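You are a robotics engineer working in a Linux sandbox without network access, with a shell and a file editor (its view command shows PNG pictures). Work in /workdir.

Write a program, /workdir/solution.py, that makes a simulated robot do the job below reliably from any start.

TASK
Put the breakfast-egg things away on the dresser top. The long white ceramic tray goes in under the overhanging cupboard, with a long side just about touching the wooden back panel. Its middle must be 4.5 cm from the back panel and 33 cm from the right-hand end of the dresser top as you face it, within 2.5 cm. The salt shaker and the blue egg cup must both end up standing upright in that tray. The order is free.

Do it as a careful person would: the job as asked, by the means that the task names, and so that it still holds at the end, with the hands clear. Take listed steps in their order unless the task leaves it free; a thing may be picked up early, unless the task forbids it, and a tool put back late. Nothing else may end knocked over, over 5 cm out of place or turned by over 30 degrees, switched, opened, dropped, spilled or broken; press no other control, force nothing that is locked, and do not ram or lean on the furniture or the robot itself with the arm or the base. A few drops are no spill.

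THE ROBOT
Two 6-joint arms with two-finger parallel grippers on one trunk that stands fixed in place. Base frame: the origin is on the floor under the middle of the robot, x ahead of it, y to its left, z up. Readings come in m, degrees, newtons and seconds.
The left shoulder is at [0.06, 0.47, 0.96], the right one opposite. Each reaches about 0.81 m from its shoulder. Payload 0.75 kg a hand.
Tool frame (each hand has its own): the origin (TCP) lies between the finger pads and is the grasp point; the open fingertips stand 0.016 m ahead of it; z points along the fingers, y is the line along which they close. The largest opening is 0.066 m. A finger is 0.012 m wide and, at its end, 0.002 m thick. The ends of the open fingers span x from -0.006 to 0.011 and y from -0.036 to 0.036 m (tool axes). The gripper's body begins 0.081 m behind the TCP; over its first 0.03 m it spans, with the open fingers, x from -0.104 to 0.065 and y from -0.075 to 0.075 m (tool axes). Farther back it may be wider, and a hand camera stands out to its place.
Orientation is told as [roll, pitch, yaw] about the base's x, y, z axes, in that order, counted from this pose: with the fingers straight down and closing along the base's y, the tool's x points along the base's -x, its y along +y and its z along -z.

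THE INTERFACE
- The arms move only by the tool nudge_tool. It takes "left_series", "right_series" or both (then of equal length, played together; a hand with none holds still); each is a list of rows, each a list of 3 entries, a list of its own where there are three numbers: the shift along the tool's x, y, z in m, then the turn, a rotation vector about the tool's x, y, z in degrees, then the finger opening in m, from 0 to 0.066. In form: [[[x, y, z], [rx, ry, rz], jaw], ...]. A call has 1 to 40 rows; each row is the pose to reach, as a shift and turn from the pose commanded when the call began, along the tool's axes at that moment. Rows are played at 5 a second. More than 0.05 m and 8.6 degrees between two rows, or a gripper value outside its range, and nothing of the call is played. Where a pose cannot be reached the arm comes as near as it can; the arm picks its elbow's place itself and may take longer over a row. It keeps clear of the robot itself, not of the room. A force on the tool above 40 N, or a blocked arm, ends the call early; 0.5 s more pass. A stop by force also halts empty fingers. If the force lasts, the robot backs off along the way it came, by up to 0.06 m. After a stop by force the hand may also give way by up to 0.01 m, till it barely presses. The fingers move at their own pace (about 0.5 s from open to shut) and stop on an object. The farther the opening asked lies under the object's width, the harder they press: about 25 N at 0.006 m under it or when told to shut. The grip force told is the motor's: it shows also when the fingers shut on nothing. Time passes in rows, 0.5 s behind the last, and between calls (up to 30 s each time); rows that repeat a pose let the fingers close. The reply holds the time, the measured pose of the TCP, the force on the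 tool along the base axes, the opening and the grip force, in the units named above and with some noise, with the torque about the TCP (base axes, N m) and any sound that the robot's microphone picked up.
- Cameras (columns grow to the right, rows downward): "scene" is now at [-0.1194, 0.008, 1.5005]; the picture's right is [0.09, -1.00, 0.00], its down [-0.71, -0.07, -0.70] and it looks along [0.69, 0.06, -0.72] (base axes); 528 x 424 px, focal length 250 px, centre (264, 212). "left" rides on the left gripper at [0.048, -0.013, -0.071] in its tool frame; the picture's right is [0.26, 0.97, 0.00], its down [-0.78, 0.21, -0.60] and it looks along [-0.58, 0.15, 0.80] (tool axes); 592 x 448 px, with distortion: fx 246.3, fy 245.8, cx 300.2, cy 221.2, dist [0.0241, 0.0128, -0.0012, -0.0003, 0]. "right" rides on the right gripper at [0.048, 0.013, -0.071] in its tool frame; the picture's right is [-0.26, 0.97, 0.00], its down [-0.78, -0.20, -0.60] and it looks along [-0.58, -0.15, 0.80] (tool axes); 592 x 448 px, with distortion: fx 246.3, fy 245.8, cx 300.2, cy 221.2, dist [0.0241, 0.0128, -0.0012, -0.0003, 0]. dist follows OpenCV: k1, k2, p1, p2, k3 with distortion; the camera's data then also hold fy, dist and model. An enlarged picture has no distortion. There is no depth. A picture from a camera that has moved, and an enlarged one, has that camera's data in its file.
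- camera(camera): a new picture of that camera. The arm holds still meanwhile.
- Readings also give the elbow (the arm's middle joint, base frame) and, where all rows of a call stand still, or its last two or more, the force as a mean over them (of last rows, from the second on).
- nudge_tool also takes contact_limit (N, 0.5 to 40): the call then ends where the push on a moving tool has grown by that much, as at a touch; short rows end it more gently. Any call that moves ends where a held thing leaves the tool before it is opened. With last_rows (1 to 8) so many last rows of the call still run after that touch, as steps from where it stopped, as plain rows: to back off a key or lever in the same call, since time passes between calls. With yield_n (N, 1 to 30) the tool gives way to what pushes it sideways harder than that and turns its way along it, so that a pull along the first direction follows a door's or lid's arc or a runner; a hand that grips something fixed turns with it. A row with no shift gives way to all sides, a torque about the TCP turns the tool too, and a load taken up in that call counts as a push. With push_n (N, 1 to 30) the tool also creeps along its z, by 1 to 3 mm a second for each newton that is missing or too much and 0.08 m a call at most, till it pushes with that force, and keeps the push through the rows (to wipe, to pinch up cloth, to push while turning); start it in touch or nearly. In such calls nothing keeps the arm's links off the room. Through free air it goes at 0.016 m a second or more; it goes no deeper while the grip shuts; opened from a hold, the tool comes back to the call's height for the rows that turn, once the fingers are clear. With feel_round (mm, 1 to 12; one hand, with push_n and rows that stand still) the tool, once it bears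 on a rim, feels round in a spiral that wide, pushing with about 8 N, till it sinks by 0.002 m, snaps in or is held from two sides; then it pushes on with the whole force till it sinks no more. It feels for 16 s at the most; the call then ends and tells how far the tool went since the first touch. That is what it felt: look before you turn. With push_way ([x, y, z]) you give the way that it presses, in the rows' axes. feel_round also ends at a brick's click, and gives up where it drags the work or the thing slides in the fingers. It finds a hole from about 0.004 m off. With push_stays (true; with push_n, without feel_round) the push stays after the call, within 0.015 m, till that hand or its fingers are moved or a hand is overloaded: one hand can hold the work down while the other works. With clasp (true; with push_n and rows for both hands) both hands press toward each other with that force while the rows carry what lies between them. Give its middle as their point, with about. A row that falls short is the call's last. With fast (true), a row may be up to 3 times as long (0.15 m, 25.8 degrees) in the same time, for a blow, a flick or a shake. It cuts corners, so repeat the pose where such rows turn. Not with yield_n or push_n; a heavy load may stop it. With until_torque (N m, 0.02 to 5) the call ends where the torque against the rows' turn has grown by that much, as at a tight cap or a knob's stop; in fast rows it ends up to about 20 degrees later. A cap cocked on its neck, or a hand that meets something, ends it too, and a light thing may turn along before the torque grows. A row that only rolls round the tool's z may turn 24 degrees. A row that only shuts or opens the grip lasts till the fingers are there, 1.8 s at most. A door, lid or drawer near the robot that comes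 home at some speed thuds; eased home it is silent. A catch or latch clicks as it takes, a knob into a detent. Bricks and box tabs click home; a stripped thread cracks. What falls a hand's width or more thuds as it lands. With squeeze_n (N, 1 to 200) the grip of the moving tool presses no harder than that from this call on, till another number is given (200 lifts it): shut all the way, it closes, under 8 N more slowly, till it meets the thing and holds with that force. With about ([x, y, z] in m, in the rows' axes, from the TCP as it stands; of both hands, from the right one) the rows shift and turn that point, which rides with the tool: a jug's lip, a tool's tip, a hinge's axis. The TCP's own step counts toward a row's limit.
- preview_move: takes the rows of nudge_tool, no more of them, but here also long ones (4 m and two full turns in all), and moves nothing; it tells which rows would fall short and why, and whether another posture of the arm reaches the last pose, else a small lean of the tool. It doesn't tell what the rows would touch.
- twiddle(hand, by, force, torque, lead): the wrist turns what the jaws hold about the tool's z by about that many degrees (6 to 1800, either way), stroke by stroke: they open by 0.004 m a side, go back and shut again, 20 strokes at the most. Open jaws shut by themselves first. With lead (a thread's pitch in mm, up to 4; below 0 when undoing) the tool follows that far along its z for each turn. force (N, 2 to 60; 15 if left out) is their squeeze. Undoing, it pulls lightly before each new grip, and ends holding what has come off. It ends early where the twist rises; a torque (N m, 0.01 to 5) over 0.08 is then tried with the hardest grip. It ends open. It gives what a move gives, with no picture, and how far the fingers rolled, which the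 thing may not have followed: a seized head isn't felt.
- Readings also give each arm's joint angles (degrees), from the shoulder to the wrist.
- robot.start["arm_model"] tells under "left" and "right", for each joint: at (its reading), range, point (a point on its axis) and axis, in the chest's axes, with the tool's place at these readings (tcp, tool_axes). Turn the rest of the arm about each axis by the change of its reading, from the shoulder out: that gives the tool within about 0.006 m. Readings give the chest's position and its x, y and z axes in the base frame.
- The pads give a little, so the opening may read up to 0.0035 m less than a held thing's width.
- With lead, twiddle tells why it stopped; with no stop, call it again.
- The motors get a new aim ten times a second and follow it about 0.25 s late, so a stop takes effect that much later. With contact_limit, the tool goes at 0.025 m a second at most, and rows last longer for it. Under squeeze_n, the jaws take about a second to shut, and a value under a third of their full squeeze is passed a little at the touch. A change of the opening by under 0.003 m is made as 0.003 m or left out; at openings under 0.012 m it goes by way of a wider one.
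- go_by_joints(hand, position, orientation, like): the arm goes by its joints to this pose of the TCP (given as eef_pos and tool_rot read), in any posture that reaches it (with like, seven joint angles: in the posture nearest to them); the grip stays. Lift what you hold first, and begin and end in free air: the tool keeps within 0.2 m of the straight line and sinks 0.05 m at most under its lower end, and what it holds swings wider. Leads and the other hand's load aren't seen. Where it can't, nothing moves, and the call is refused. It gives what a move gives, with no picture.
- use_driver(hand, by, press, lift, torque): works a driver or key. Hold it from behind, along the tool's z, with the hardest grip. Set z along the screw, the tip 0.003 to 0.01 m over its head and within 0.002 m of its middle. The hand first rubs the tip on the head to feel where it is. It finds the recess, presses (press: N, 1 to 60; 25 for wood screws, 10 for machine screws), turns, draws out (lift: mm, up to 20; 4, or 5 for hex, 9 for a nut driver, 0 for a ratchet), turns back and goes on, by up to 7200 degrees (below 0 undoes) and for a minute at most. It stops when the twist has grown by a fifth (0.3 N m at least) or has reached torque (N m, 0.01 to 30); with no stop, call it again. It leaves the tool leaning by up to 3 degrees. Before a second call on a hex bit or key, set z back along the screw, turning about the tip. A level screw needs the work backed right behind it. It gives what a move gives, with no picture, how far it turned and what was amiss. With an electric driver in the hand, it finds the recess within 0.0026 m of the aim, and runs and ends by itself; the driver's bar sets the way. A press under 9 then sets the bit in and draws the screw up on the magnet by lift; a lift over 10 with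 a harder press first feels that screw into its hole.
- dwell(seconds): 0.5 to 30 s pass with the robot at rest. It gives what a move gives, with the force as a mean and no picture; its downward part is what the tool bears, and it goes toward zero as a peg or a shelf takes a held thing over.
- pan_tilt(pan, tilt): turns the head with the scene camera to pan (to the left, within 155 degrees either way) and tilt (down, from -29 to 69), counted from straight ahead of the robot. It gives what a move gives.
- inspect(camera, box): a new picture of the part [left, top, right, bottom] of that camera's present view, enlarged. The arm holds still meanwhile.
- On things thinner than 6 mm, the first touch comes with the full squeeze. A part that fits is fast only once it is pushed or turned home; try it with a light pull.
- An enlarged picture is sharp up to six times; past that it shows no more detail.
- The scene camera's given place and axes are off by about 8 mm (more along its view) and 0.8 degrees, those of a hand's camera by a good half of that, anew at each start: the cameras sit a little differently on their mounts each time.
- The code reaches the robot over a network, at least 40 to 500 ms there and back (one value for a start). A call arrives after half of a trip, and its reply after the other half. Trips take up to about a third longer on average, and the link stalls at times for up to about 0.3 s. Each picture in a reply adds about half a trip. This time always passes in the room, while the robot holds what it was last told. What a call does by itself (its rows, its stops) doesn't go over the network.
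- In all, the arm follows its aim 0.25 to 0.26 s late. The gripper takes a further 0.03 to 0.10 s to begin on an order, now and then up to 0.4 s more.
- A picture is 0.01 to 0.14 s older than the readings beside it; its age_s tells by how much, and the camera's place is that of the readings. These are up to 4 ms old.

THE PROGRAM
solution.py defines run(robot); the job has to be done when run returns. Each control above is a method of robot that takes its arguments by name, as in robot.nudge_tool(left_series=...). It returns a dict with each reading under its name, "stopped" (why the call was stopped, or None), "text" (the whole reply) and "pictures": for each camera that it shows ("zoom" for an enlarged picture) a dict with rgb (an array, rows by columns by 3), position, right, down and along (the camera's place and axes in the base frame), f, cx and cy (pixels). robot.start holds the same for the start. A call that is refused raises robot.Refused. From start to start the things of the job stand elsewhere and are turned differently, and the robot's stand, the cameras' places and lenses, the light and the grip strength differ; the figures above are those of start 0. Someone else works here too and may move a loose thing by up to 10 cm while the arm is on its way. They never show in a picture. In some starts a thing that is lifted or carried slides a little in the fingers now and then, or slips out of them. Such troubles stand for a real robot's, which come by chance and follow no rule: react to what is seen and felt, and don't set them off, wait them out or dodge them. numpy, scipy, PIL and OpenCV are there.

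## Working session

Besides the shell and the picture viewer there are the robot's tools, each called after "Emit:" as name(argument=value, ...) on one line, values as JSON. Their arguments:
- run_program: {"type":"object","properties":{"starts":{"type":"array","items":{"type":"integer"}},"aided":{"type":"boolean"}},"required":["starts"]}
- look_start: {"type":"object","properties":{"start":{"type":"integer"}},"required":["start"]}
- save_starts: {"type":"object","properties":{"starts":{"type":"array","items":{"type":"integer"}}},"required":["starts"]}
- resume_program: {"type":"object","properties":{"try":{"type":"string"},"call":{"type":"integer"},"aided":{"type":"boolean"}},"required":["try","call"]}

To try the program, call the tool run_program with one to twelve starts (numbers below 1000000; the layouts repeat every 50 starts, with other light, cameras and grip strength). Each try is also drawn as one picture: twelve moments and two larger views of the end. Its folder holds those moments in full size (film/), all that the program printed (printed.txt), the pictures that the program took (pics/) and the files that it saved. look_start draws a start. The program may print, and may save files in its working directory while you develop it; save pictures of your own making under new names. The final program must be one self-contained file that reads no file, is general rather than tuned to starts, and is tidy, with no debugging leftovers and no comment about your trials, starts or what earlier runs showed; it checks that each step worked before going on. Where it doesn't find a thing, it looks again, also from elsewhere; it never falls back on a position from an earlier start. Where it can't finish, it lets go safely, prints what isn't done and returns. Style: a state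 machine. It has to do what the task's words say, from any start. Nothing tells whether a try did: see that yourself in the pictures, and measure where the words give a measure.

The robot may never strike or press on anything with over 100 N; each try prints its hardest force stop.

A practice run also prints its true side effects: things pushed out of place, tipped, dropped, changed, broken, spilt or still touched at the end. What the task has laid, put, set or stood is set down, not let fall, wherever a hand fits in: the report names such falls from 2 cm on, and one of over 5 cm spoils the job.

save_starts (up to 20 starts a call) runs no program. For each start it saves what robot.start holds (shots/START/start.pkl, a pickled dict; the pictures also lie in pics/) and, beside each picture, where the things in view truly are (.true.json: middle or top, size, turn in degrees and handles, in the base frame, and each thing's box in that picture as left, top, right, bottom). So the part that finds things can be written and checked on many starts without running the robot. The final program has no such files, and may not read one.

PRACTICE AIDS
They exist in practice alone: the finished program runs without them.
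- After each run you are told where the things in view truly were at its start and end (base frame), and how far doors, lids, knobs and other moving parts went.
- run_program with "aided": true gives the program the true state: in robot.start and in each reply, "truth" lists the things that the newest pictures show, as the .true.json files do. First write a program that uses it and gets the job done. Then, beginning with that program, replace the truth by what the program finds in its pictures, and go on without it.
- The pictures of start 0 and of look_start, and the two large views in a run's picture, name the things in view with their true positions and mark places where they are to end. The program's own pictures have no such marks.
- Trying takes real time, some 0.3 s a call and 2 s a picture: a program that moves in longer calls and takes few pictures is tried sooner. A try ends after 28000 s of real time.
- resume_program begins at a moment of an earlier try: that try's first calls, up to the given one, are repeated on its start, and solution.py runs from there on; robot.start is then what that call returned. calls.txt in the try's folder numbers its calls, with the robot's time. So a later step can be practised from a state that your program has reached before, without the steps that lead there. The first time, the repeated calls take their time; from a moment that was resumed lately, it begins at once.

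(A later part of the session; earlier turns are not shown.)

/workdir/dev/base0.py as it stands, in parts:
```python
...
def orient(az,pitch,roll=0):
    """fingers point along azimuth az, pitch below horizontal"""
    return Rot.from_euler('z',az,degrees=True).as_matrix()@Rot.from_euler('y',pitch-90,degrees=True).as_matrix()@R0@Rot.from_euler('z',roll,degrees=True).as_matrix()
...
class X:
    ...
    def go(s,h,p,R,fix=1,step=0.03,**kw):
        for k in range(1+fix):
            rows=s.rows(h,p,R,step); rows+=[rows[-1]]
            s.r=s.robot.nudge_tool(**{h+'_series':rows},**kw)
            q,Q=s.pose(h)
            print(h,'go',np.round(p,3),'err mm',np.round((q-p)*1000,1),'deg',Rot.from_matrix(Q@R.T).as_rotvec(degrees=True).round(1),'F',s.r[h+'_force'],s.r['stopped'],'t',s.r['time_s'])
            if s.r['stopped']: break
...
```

View /workdir/m.png

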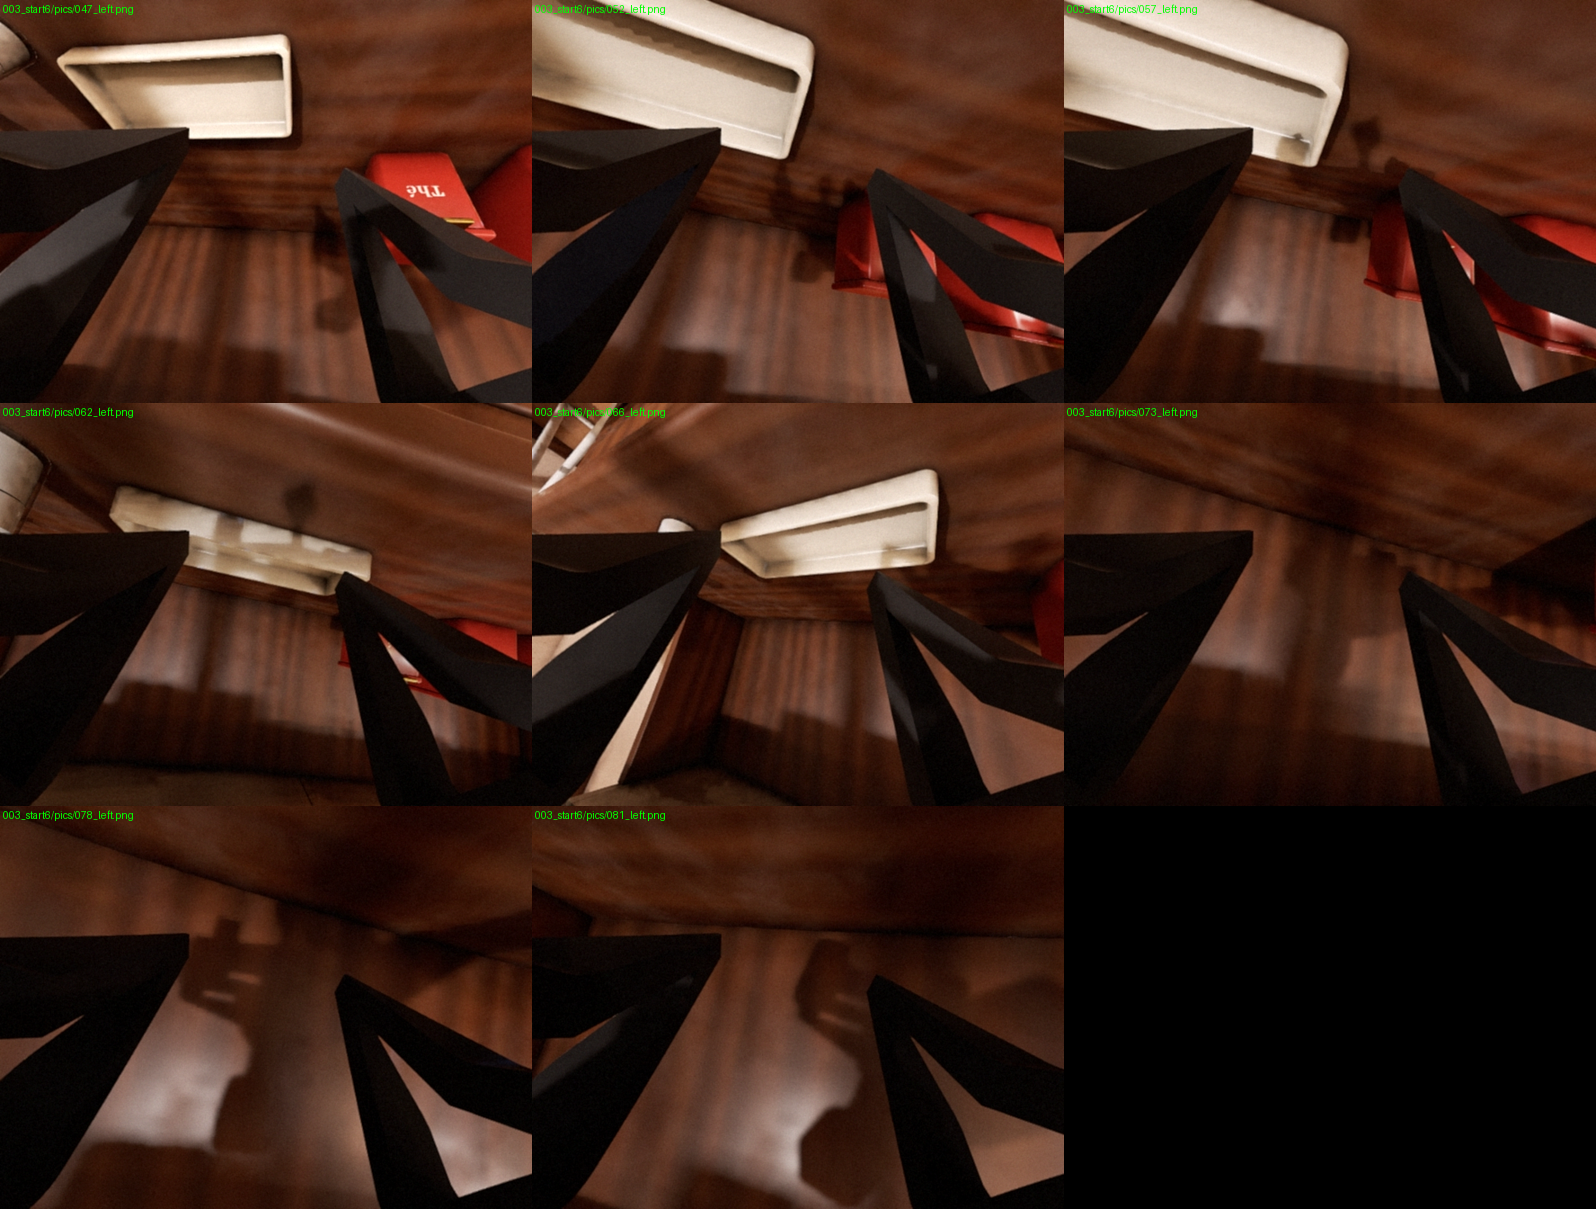

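View /workdir/m2.png

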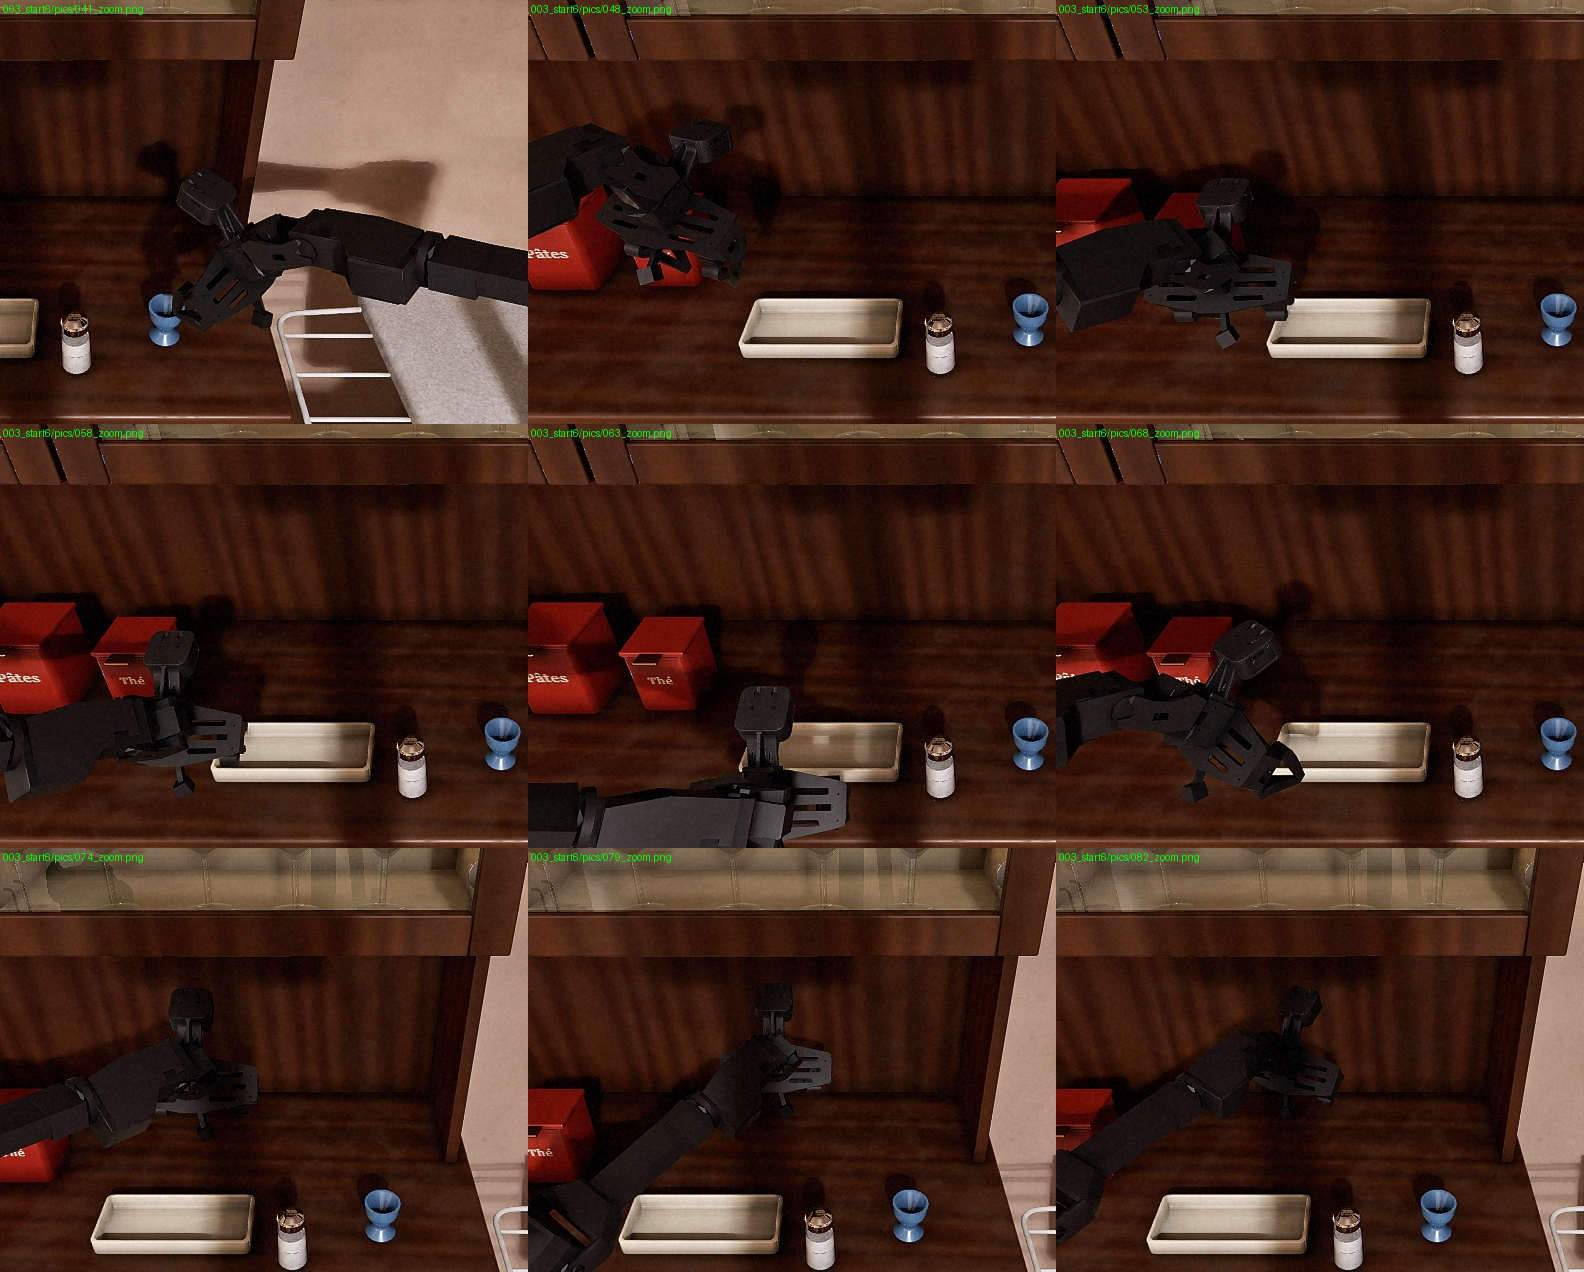

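```bash
cd /workdir; cat > dev/kin0.py <<'E'
import numpy as np
from scipy.spatial.transform import Rotation as Rot
R0=np.diag([-1.,1.,-1.])
SH={'left':np.array([0.06,0.47,0.96]),'right':np.array([0.06,-0.47,0.96])}
IDX=[0,1,3,4,5,6]
class Kin:
    def __init__(s,start,h):
        m=start['arm_model'][h]
        s.at=np.radians(np.array(m['at'])[IDX]); s.pt=np.array(m['point'])[IDX]+np.array([0,0,0.96]); s.ax=np.array(m['axis'])[IDX]
        s.ax/=np.linalg.norm(s.ax,axis=1)[:,None]
        s.tcp=np.array(m['tcp'])+[0,0,0.96]; s.R=Rot.from_matrix(np.array(m['tool_axes']).T).as_matrix()
    def fk(s,q):
        R=np.eye(3); t=np.zeros(3); P=[];A=[]
        for i in range(6):
            P.append(R@s.pt[i]+t); A.append(R@s.ax[i])
            Ri=Rot.from_rotvec(s.ax[i]*(q[i]-s.at[i])).as_matrix()
            t=t+R@(s.pt[i]-Ri@s.pt[i]); R=R@Ri
        p=R@s.tcp+t; P=np.array(P);A=np.array(A)
        J=np.vstack([np.cross(A,p-P).T,A.T])
        return p,R@s.R,J,P
    def ik(s,p,R,q):
        q=q.copy()
        for k in range(30):
            a,B,J,_=s.fk(q); e=np.r_[p-a,Rot.from_matrix(R@B.T).as_rotvec()]
            if np.abs(e).max()<1e-6: break
            q+=np.linalg.solve(J.T@J+1e-6*np.eye(6),J.T@e)
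        return q
def qof(r,h): return np.radians(np.array(r[h+'_joint angles'])[IDX])
def poseof(r,h): return np.array(r[h+'_eef_pos']), Rot.from_euler('xyz',r[h+'_tool_rot'],degrees=True).as_matrix()@R0
E
cat > t.py <<'E'
import pickle,sys; sys.path.insert(0,'dev')
from kin0 import *
np.set_printoptions(suppress=True,linewidth=200)
st=pickle.load(open('shots/6/start.pkl','rb')); L=pickle.load(open('runs/003_start6/log.pkl','rb'))
for h in('left','right'):
    K=Kin(st,h); print(np.linalg.norm(np.diff(K.pt,axis=0),axis=1),np.linalg.norm(K.tcp-K.pt[4]))
    for e in L:
        if e['cam']!=h: continue
        r=e['r']; q=qof(r,h); p,R,J,P=K.fk(q); a,B=poseof(r,h)
        pic=e['pic']
        print(h,np.degrees(q).round(1),((p-a)*1000).round(1),Rot.from_matrix(R@B.T).as_rotvec(degrees=True).round(2),'tau',(J.T@np.r_[r[h+'_force'],r[h+'_ft_torque']]).round(2),'cam',(B.T@(pic['position']-a)).round(4),(B.T@pic['along']).round(3),(B.T@pic['right']).round(3))
E
python3 t.py
cat > dev/ex2.py <<'E'
def run(robot):
    x=X(robot); rng=np.random.default_rng(1)
    x.go('left',[0.28,0.55,1.10],orient(0,90),0); x.go('right',[0.28,-0.45,1.10],orient(0,90),0)
    log=[]
    for h,p,az,pitch in (('right',[0.42,-0.02,1.06],50,55),('left',[0.55,0.15,1.05],0,50)):
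        R=orient(az,pitch); p=np.array(p)
        x.go(h,p,R,0)
        r=robot.go_by_joints(hand=h,position=list(p),orientation=list(Rot.from_matrix(R@R0.T).as_euler('xyz',degrees=True)))
        print(r['text'])
        def rec(r,tag): log.append(dict(h=h,p=p.copy(),R=R.copy(),tag=tag,r={k:v for k,v in r.items() if k not in('pictures','truth')}))
        rec(r,'gbj')
        rad=np.r_[(p-SH[h])[:2],0]; rad/=np.linalg.norm(rad); up=np.array([0,0,1.]); side=np.cross(up,rad)
        def step(d,rv=np.zeros(3),n=1,tag=''):
            nonlocal p,R
            rows=[[list(R.T@d*k/n),list(R.T@rv*k/n),0.066] for k in range(1,n+1)]
            r=robot.nudge_tool(**{h+'_series':rows})
            p=p+d; R=Rot.from_rotvec(rv,degrees=True).as_matrix()@R
            rec(r,tag)
            if r['stopped']: print(r['stopped'])
        for nm,v in (('up',up),('rad',-rad),('side',side)):
            for sg in (1,-1):
                for k in range(8): step(v*sg*0.005,tag=nm)
                rec(robot.dwell(seconds=0.5),'dwell');rec(robot.dwell(seconds=1),'dwell');rec(robot.dwell(seconds=4),'dwell')
        for v in (up,rad,side):
            for sg in (1,-1):
                for k in range(4): step(np.zeros(3),v*sg*1.0,tag='rot')
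        for k in range(14):
            d=rng.normal(size=3)*[0.02,0.03,0.015]; d[2]=abs(d[2]); d-=rad*abs(d@rad)*1.0
            n=int(rng.integers(3,8))
            step(d,n=n,tag='rnd%d'%n); rec(robot.dwell(seconds=1),'dwell'); step(-d,n=n,tag='rnd%d'%n); rec(robot.dwell(seconds=1),'dwell')
        x.r=robot.dwell(seconds=0.5)
        x.go(h,[0.28,0.5 if h=='left' else -0.45,1.10],orient(0,90),0)
    pickle.dump((robot.start['arm_model'],log),open('log.pkl','wb'))
E
cat dev/base0.py dev/ex2.py > solution.py
```

```text
[0.048      0.3058696  0.19997115 0.1000069  0.10470712] 0.19971214284564692
left [ 29.   -7.4 102.2  -3.6  65.3   9.7] [ 0.3 -0.6  0. ] [-0.06 -0.02 -0.04] tau [-0.33  1.37  5.54 -0.1   3.13 -0.06] cam [ 0.0484 -0.0125 -0.0714] [-0.578  0.151  0.802] [0.256 0.967 0.002]
left [ 35.   -5.7 117.2 -23.4  45.5  47.8] [ 0.2 -0.5  0.1] [-0.03 -0.05 -0.06] tau [ 1.11 -2.45 -2.96 -0.19 -0.69 -0.09] cam [ 0.0484 -0.0119 -0.071 ] [-0.577  0.153  0.802] [0.257 0.967 0.001]
left [ 37.1  -3.6 125.6 -45.6  32.8  70.7] [0.4 0.5 0.6] [ 0.07 -0.07  0.06] tau [ 0.62 -1.8  -2.09 -0.38 -0.32 -0.08] cam [ 0.0486 -0.0116 -0.0711] [-0.577  0.152  0.802] [ 0.254  0.967 -0.   ]
left [ 64.6  -1.3 123.2 -55.7  50.7  98.7] [0.  0.  0.2] [-0.05 -0.02  0.02] tau [-1.25 -0.44  2.74  0.73  1.42  0.03] cam [ 0.0482 -0.0122 -0.0713] [-0.577  0.154  0.802] [ 0.258  0.966 -0.   ]
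left [ 36.9 -16.4 125.5   3.2  35.9  -5. ] [ 0.2 -0.2  0.2] [-0.04 -0.01  0.01] tau [ 0.67  1.98  0.09  0.14 -0.28 -0.04] cam [ 0.0484 -0.0124 -0.0717] [-0.578  0.152  0.802] [0.256 0.967 0.001]
left [ 42.4  24.1  72.9 -37.   52.7  57.7] [0.3 0.3 0.2] [0.03 0.04 0.08] tau [-1.62 -0.33  2.58  0.15  2.11  0.02] cam [ 0.048  -0.0122 -0.0714] [-0.576  0.154  0.803] [ 0.257  0.966 -0.001]
left [ 39.6  60.   17.6 -32.8  64.5  43.8] [-0.2 -0.5  1.1] [-0.06 -0.11  0.02] tau [ 0.74 -1.25 -1.33  0.09 -1.33  0.03] cam [ 0.0479 -0.0123 -0.0714] [-0.577  0.154  0.802] [0.257 0.966 0.   ]
left [ 34.1  50.4  36.9 -11.4  49.6  14.7] [ 0.  -0.  -0.2] [-0.04  0.06  0.06] tau [-1.16  2.79  3.75  0.01  2.62  0.02] cam [ 0.0482 -0.0123 -0.0716] [-0.578  0.156  0.801] [ 0.256  0.967 -0.004]
[0.0481     0.30580141 0.20003395 0.10000605 0.10470993] 0.19971887742524488
right [  4.1 -25.1 107.4   1.   98.4   4.2] [-0.3  0.2 -0. ] [-0.07  0.03  0.1 ] tau [ 0.15 -0.05 -2.8   0.08 -1.73 -0.  ] cam [ 0.0483  0.0133 -0.0703] [-0.577 -0.154  0.802] [-0.255  0.967  0.001]
right [  4.1 -25.2 107.4   1.   98.4   4.2] [-0.   0.2  0.2] [-0.06  0.03  0.1 ] tau [-0.2   0.12 -2.94 -0.05 -1.45 -0.04] cam [ 0.0486  0.0132 -0.0702] [-0.577 -0.154  0.802] [-0.255  0.967  0.001]
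right [  4.1 -25.4 107.6   1.   98.2   4.2] [0. 0. 0.] [-0.05 -0.07  0.1 ] tau [-0.22  0.16 -3.17 -0.08 -1.47 -0.02] cam [ 0.0484  0.013  -0.0701] [-0.577 -0.153  0.802] [-0.255  0.967  0.001]
right [  4.1 -25.4 107.7   1.   98.2   4.2] [ 0.  -0.1 -0.4] [-0.05  0.03  0.  ] tau [ 0.03  0.29 -1.1   0.04 -1.31 -0.06] cam [ 0.0483  0.013  -0.0701] [-0.577 -0.154  0.802] [-0.256  0.967  0.002]
right [56.1 19.  70.4 -0.3 60.5  0. ] [-0.3  0.2  0.5] [ 0.02 -0.04  0.01] tau [-0.71  0.39  2.89 -0.31  2.35 -0.01] cam [ 0.0481  0.0136 -0.0704] [-0.576 -0.154  0.803] [-0.255  0.967  0.002]
right [56.3 24.8 69.6  0.1 55.3  0. ] [-0.4 -0.1  0. ] [-0.08 -0.01  0.05] tau [0.65 0.09 2.58 0.26 1.85 0.06] cam [ 0.0484  0.0133 -0.0701] [-0.576 -0.153  0.803] [-0.255  0.967  0.001]
right [55.8 18.  85.7  0.4 36.6 -0.6] [ 0.3 -0.1 -0.6] [-0.07 -0.01 -0.03] tau [ 0.73  3.07 -0.86  0.05 -1.43 -0.08] cam [ 0.0482  0.0134 -0.0703] [-0.576 -0.153  0.803] [-0.255  0.967  0.001]
right [45.   7.3 87.1  0.  55.5  0.3] [-0.   0.  -0.6] [-0.04  0.04  0.  ] tau [-0.19  1.9   5.49 -0.04  2.93  0.  ] cam [ 0.0481  0.0133 -0.0699] [-0.574 -0.153  0.804] [-0.255  0.967  0.001]
right [45.  13.7 86.5 -0.1 49.7 -0.2] [ 0.3 -0.4  0.2] [-0.05  0.04 -0.05] tau [-0.75 -1.81 -1.75 -0.11 -0.36  0.06] cam [ 0.0482  0.0132 -0.0702] [-0.575 -0.153  0.803] [-0.256  0.967  0.001]
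right [ 45.2   7.6 100.5   0.1  31.7  -0.3] [0.2 0.2 0. ] [-0.02 -0.08  0.06] tau [ 0.45  1.02 -3.39  0.01 -2.06 -0.07] cam [ 0.0484  0.0132 -0.0702] [-0.577 -0.153  0.803] [-0.255  0.967  0.001]
```

Emit:
run_program(starts=[0,3], aided=true)

```text
start 0: the program ran to its end; ended at 408 s after 302 calls; force stops 0; side effects: none; picture: runs/004_start0/film.png
truly, at the start (base frame, m): boiled potato dish middle [0.36, 0.152, 0.902], turned 0.0 degrees; dresser top top [0.536, 0.4, 0.89], turned -90.0 degrees; salt shaker middle [0.424, -0.052, 0.934], turned -78.0 degrees; egg cup middle [0.532, -0.067, 0.916], turned 41.0 degrees; wine glass middle [0.601, 0.242, 1.334], turned -104.0 degrees; tea caddy lid middle [0.647, 0.398, 0.995], turned to -0.0 degrees (shut 0.0, open 100.0); wine glass middle [0.598, 0.34, 1.334], turned -95.0 degrees; wine glass middle [0.601, 0.133, 1.334], turned -103.0 degrees; right dresser drawer middle [0.476, 0.1, 0.774], slid to 0.0 (shut 0.0, open 0.272); tea caddy middle [0.65, 0.398, 0.94], turned -90.0 degrees; wine glass middle [0.602, -0.068, 1.334], turned -81.0 degrees; wine glass middle [0.598, 0.032, 1.334], turned -77.0 degrees; pasta caddy lid middle [0.647, 0.548, 1.015], turned to -0.0 degrees (shut 0.0, open 100.0)
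truly, at the end (base frame, m): boiled potato dish middle [0.36, 0.152, 0.902], turned 0.0 degrees; dresser top top [0.536, 0.4, 0.89], turned -90.0 degrees; salt shaker middle [0.424, -0.052, 0.934], turned -78.0 degrees; egg cup middle [0.532, -0.067, 0.916], turned 41.0 degrees; green coffee cup middle [0.591, 0.56, 1.292], turned -91.0 degrees; pasta caddy lid middle [0.647, 0.548, 1.015], turned to -0.0 degrees (shut 0.0, open 100.0); tea caddy lid middle [0.647, 0.398, 0.995], turned to -0.0 degrees (shut 0.0, open 100.0); pasta caddy middle [0.65, 0.548, 0.95], turned -90.0 degrees; tea caddy middle [0.65, 0.398, 0.94], turned -90.0 degrees; left dresser drawer middle [0.476, 0.7, 0.774], slid to 0.0 (shut 0.0, open 0.272); sugar caddy lid middle [0.647, 0.698, 0.995], turned to -0.0 degrees (shut 0.0, open 100.0); wine glass middle [0.598, 0.34, 1.334], turned -95.0 degrees; green coffee cup middle [0.669, 0.562, 1.292], turned -94.0 degrees; saucer middle [0.634, 0.699, 1.274], turned -93.0 degrees; saucer middle [0.634, 0.699, 1.281], turned -93.0 degrees; saucer middle [0.634, 0.699, 1.288], turned -93.0 degrees
truly, parts that move: tea caddy lid turns from 0 (shut) to 100 (open) degrees: -0 at the start, -0 to -0 on the way, -0 at the end; right dresser drawer slides from 0 (shut) to 272 (open) mm: 0 at the start, 0 to 0 on the way, 0 at the end; pasta caddy lid turns from 0 (shut) to 100 (open) degrees: -0 at the start, -0 to -0 on the way, -0 at the end; left dresser drawer slides from 0 (shut) to 272 (open) mm: 0 at the start, 0 to 0 on the way, 0 at the end; sugar caddy lid turns from 0 (shut) to 100 (open) degrees: -0 at the start, -0 to -0 on the way, -0 at the end
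left go [0.28 0.55 1.1 ] err mm [ 0.7  0.6 -2.9] deg [-0.7  0.2 -0.1] F [0.2, -1.0, -3.8] None t 3.0
right go [ 0.28 -0.45  1.1 ] err mm [ 1.2 -0.5 -5.5] deg [1.1 0.6 0.1] F [12.8, 1.8, 7.2] None t 6.6
right go [ 0.42 -0.02  1.06] err mm [-3.3 -4.4  1.4] deg [-0.9  0.1 -0.3] F [-13.1, -17.7, -6.4] None t 10.5
time_s: 11.3
left_eef_pos: [0.2803, 0.551, 1.0976]
left_tool_rot: [-0.8, 0.1, 0.0]
left_force: [1.9, 0.0, -0.8]
left_ft_torque: [0.18, -0.17, 0.03]
left_finger_gap: 0.0659
left_grasp_force: 0.1
left_joint angles: [-20.8, -22.8, 0.0, 105.6, 0.7, 97.7, -20.8]
left_elbow: [0.0018, 0.4481, 1.2599]
right_eef_pos: [0.4184, -0.0204, 1.0549]
right_tool_rot: [-0.1, -34.4, 50.3]
right_force: [-8.0, -8.8, -2.4]
right_ft_torque: [0.08, -0.14, -0.03]
right_finger_gap: 0.0659
right_grasp_force: 0.1
right_joint angles: [51.8, 20.8, 0.0, 69.0, -1.2, 55.8, 1.9]
right_elbow: [0.1601, -0.3419, 1.2191]
chest position: [0.0001, 0.0, 0.9599]
chest axes: [[1.0, 0.0, 0.0], [0.0, 1.0, 0.0], [0.0, 0.0, 1.0]]
head pan, tilt: [5.2, 45.8]
right go [ 0.28 -0.45  1.1 ] err mm [ 1.9  2.6 -3.5] deg [ 0.8  0.6 -0.1] F [11.1, 2.6, 4.3] None t 209.1
left go [0.55 0.15 1.05] err mm [-1.   2.9 -4.2] deg [0.7 0.6 0.1] F [-15.6, 15.8, -8.2] None t 213.2
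time_s: 214.0
left_eef_pos: [0.5488, 0.1517, 1.043]
left_tool_rot: [0.7, -39.2, -0.3]
left_force: [-10.1, 6.6, -1.6]
left_ft_torque: [0.35, 0.22, 0.2]
left_finger_gap: 0.0659
left_grasp_force: 0.1
left_joint angles: [41.4, 25.8, 0.0, 65.4, -29.0, 61.1, 49.3]
left_elbow: [0.1981, 0.3479, 1.204]
right_eef_pos: [0.2811, -0.4479, 1.0962]
right_tool_rot: [0.8, 0.7, -0.2]
right_force: [8.1, 1.4, 2.2]
right_ft_torque: [0.06, -0.32, -0.02]
right_finger_gap: 0.0659
right_grasp_force: 0.1
right_joint angles: [4.9, -25.0, 0.0, 107.6, 0.8, 98.1, 5.2]
right_elbow: [-0.0129, -0.4759, 1.2569]
chest position: [0.0001, 0.0, 0.9599]
chest axes: [[1.0, 0.0, 0.0], [0.0, 1.0, 0.0], [0.0, 0.0, 1.0]]
head pan, tilt: [5.2, 45.8]
left go [0.28 0.5  1.1 ] err mm [ 3.9  1.1 -2.7] deg [-0.4 -0.2 -0. ] F [11.4, 0.9, 6.6] None t 407.8

start 3: the program ran to its end; ended at 476 s after 302 calls; force stops 0; side effects: none; picture: runs/004_start3/film.png
truly, at the start (base frame, m): boiled potato dish middle [0.398, 0.033, 0.902], turned 0.0 degrees; dresser top top [0.536, 0.4, 0.89], turned -90.0 degrees; salt shaker middle [0.402, -0.152, 0.934], turned -1.0 degrees; egg cup middle [0.569, -0.112, 0.916], turned -138.0 degrees; right dresser drawer middle [0.476, 0.1, 0.774], slid to 0.0 (shut 0.0, open 0.272); wine glass middle [0.601, 0.132, 1.334], turned -103.0 degrees; wine glass middle [0.598, 0.032, 1.334], turned -77.0 degrees; wine glass middle [0.602, -0.068, 1.334], turned -81.0 degrees; wine glass middle [0.601, 0.242, 1.334], turned -104.0 degrees
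truly, at the end (base frame, m): boiled potato dish middle [0.398, 0.033, 0.902], turned 0.0 degrees; dresser top top [0.536, 0.4, 0.89], turned -90.0 degrees; salt shaker middle [0.402, -0.152, 0.934], turned -1.0 degrees; egg cup middle [0.569, -0.112, 0.916], turned -138.0 degrees; green coffee cup middle [0.592, 0.56, 1.292], turned -91.0 degrees; pasta caddy lid middle [0.647, 0.522, 1.015], turned to -0.0 degrees (shut 0.0, open 100.0); tea caddy lid middle [0.647, 0.372, 0.995], turned to -0.0 degrees (shut 0.0, open 100.0); pasta caddy middle [0.65, 0.522, 0.95], turned -90.0 degrees; sugar caddy lid middle [0.648, 0.672, 0.995], turned to -0.0 degrees (shut 0.0, open 100.0); tea caddy middle [0.65, 0.372, 0.94], turned -90.0 degrees; left dresser drawer middle [0.476, 0.7, 0.774], slid to 0.0 (shut 0.0, open 0.272); wine glass middle [0.598, 0.34, 1.334], turned -95.0 degrees; green coffee cup middle [0.669, 0.562, 1.292], turned -94.0 degrees; sugar caddy middle [0.65, 0.672, 0.94], turned -90.0 degrees; saucer middle [0.634, 0.699, 1.274], turned -93.0 degrees; saucer middle [0.634, 0.699, 1.281], turned -93.0 degrees
truly, parts that move: right dresser drawer slides from 0 (shut) to 272 (open) mm: 0 at the start, 0 to 0 on the way, 0 at the end; pasta caddy lid turns from 0 (shut) to 100 (open) degrees: -0 at the start, -0 to -0 on the way, -0 at the end; sugar caddy lid turns from 0 (shut) to 100 (open) degrees: -0 at the start, -0 to -0 on the way, -0 at the end; left dresser drawer slides from 0 (shut) to 272 (open) mm: 0 at the start, 0 to 0 on the way, 0 at the end; tea caddy lid turns from 0 (shut) to 100 (open) degrees: -0 at the start, -0 to -0 on the way, -0 at the end
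left go [0.28 0.55 1.1 ] err mm [-3.1 -0.6 -2. ] deg [-1.   0.2 -0.1] F [-8.3, -4.5, -6.4] None t 3.9
right go [ 0.28 -0.45  1.1 ] err mm [ 3.2 -0.6 -2.3] deg [ 0.6  0.4 -0. ] F [12.3, 2.0, 5.4] None t 7.1
right go [ 0.42 -0.02  1.06] err mm [-4.2 -3.   0.4] deg [-0.9 -0.1 -0.4] F [-11.2, -15.7, -5.7] None t 11.3
time_s: 12.4
left_eef_pos: [0.2778, 0.5503, 1.0989]
left_tool_rot: [-0.9, 0.0, 0.0]
left_force: [-4.5, -2.0, -0.7]
left_ft_torque: [-0.04, 0.24, 0.0]
left_finger_gap: 0.066
left_grasp_force: 0.0
left_joint angles: [-21.0, -23.3, 0.0, 105.8, 0.8, 97.9, -20.9]
left_elbow: [-0.0, 0.4468, 1.2591]
right_eef_pos: [0.418, -0.0213, 1.0534]
right_tool_rot: [-0.2, -34.1, 50.3]
right_force: [-7.9, -7.9, -1.5]
right_ft_torque: [-0.39, 0.18, -0.04]
right_finger_gap: 0.066
right_grasp_force: 0.0
right_joint angles: [51.8, 20.8, 0.0, 69.3, -1.2, 55.8, 1.9]
right_elbow: [0.16, -0.3431, 1.2191]
chest position: [-0.0, -0.0, 0.96]
chest axes: [[1.0, 0.0, 0.0], [0.0, 1.0, 0.0], [0.0, 0.0, 1.0]]
head pan, tilt: [-3.0, 42.6]
right go [ 0.28 -0.45  1.1 ] err mm [ 2.8  2.4 -4.7] deg [ 0.6  0.4 -0.2] F [10.3, 1.3, 4.6] None t 243.1
left go [0.55 0.15 1.05] err mm [-1.2  1.2 -2.4] deg [ 0.4  0.4 -0.4] F [-14.4, 14.7, -5.4] None t 247.4
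time_s: 248.5
left_eef_pos: [0.5493, 0.1507, 1.0448]
left_tool_rot: [0.3, -39.4, -0.1]
left_force: [-7.3, 6.7, -0.1]
left_ft_torque: [-0.08, -0.1, -0.08]
left_finger_gap: 0.066
left_grasp_force: 0.0
left_joint angles: [41.5, 25.7, 0.0, 65.4, -29.0, 60.9, 49.4]
left_elbow: [0.1979, 0.348, 1.2048]
right_eef_pos: [0.282, -0.4477, 1.0951]
right_tool_rot: [0.6, 0.5, -0.2]
right_force: [7.7, 1.4, 2.5]
right_ft_torque: [0.1, -0.27, -0.03]
right_finger_gap: 0.066
right_grasp_force: 0.1
right_joint angles: [5.1, -25.0, 0.0, 107.8, 0.6, 97.7, 5.4]
right_elbow: [-0.013, -0.4769, 1.2571]
chest position: [-0.0, -0.0, 0.96]
chest axes: [[1.0, 0.0, 0.0], [0.0, 1.0, 0.0], [0.0, 0.0, 1.0]]
head pan, tilt: [-3.0, 42.6]
left go [0.28 0.5  1.1 ] err mm [ 4.2 -0.1 -3. ] deg [-0.6  0.5 -0.1] F [8.2, -0.6, 1.7] None t 475.5
```

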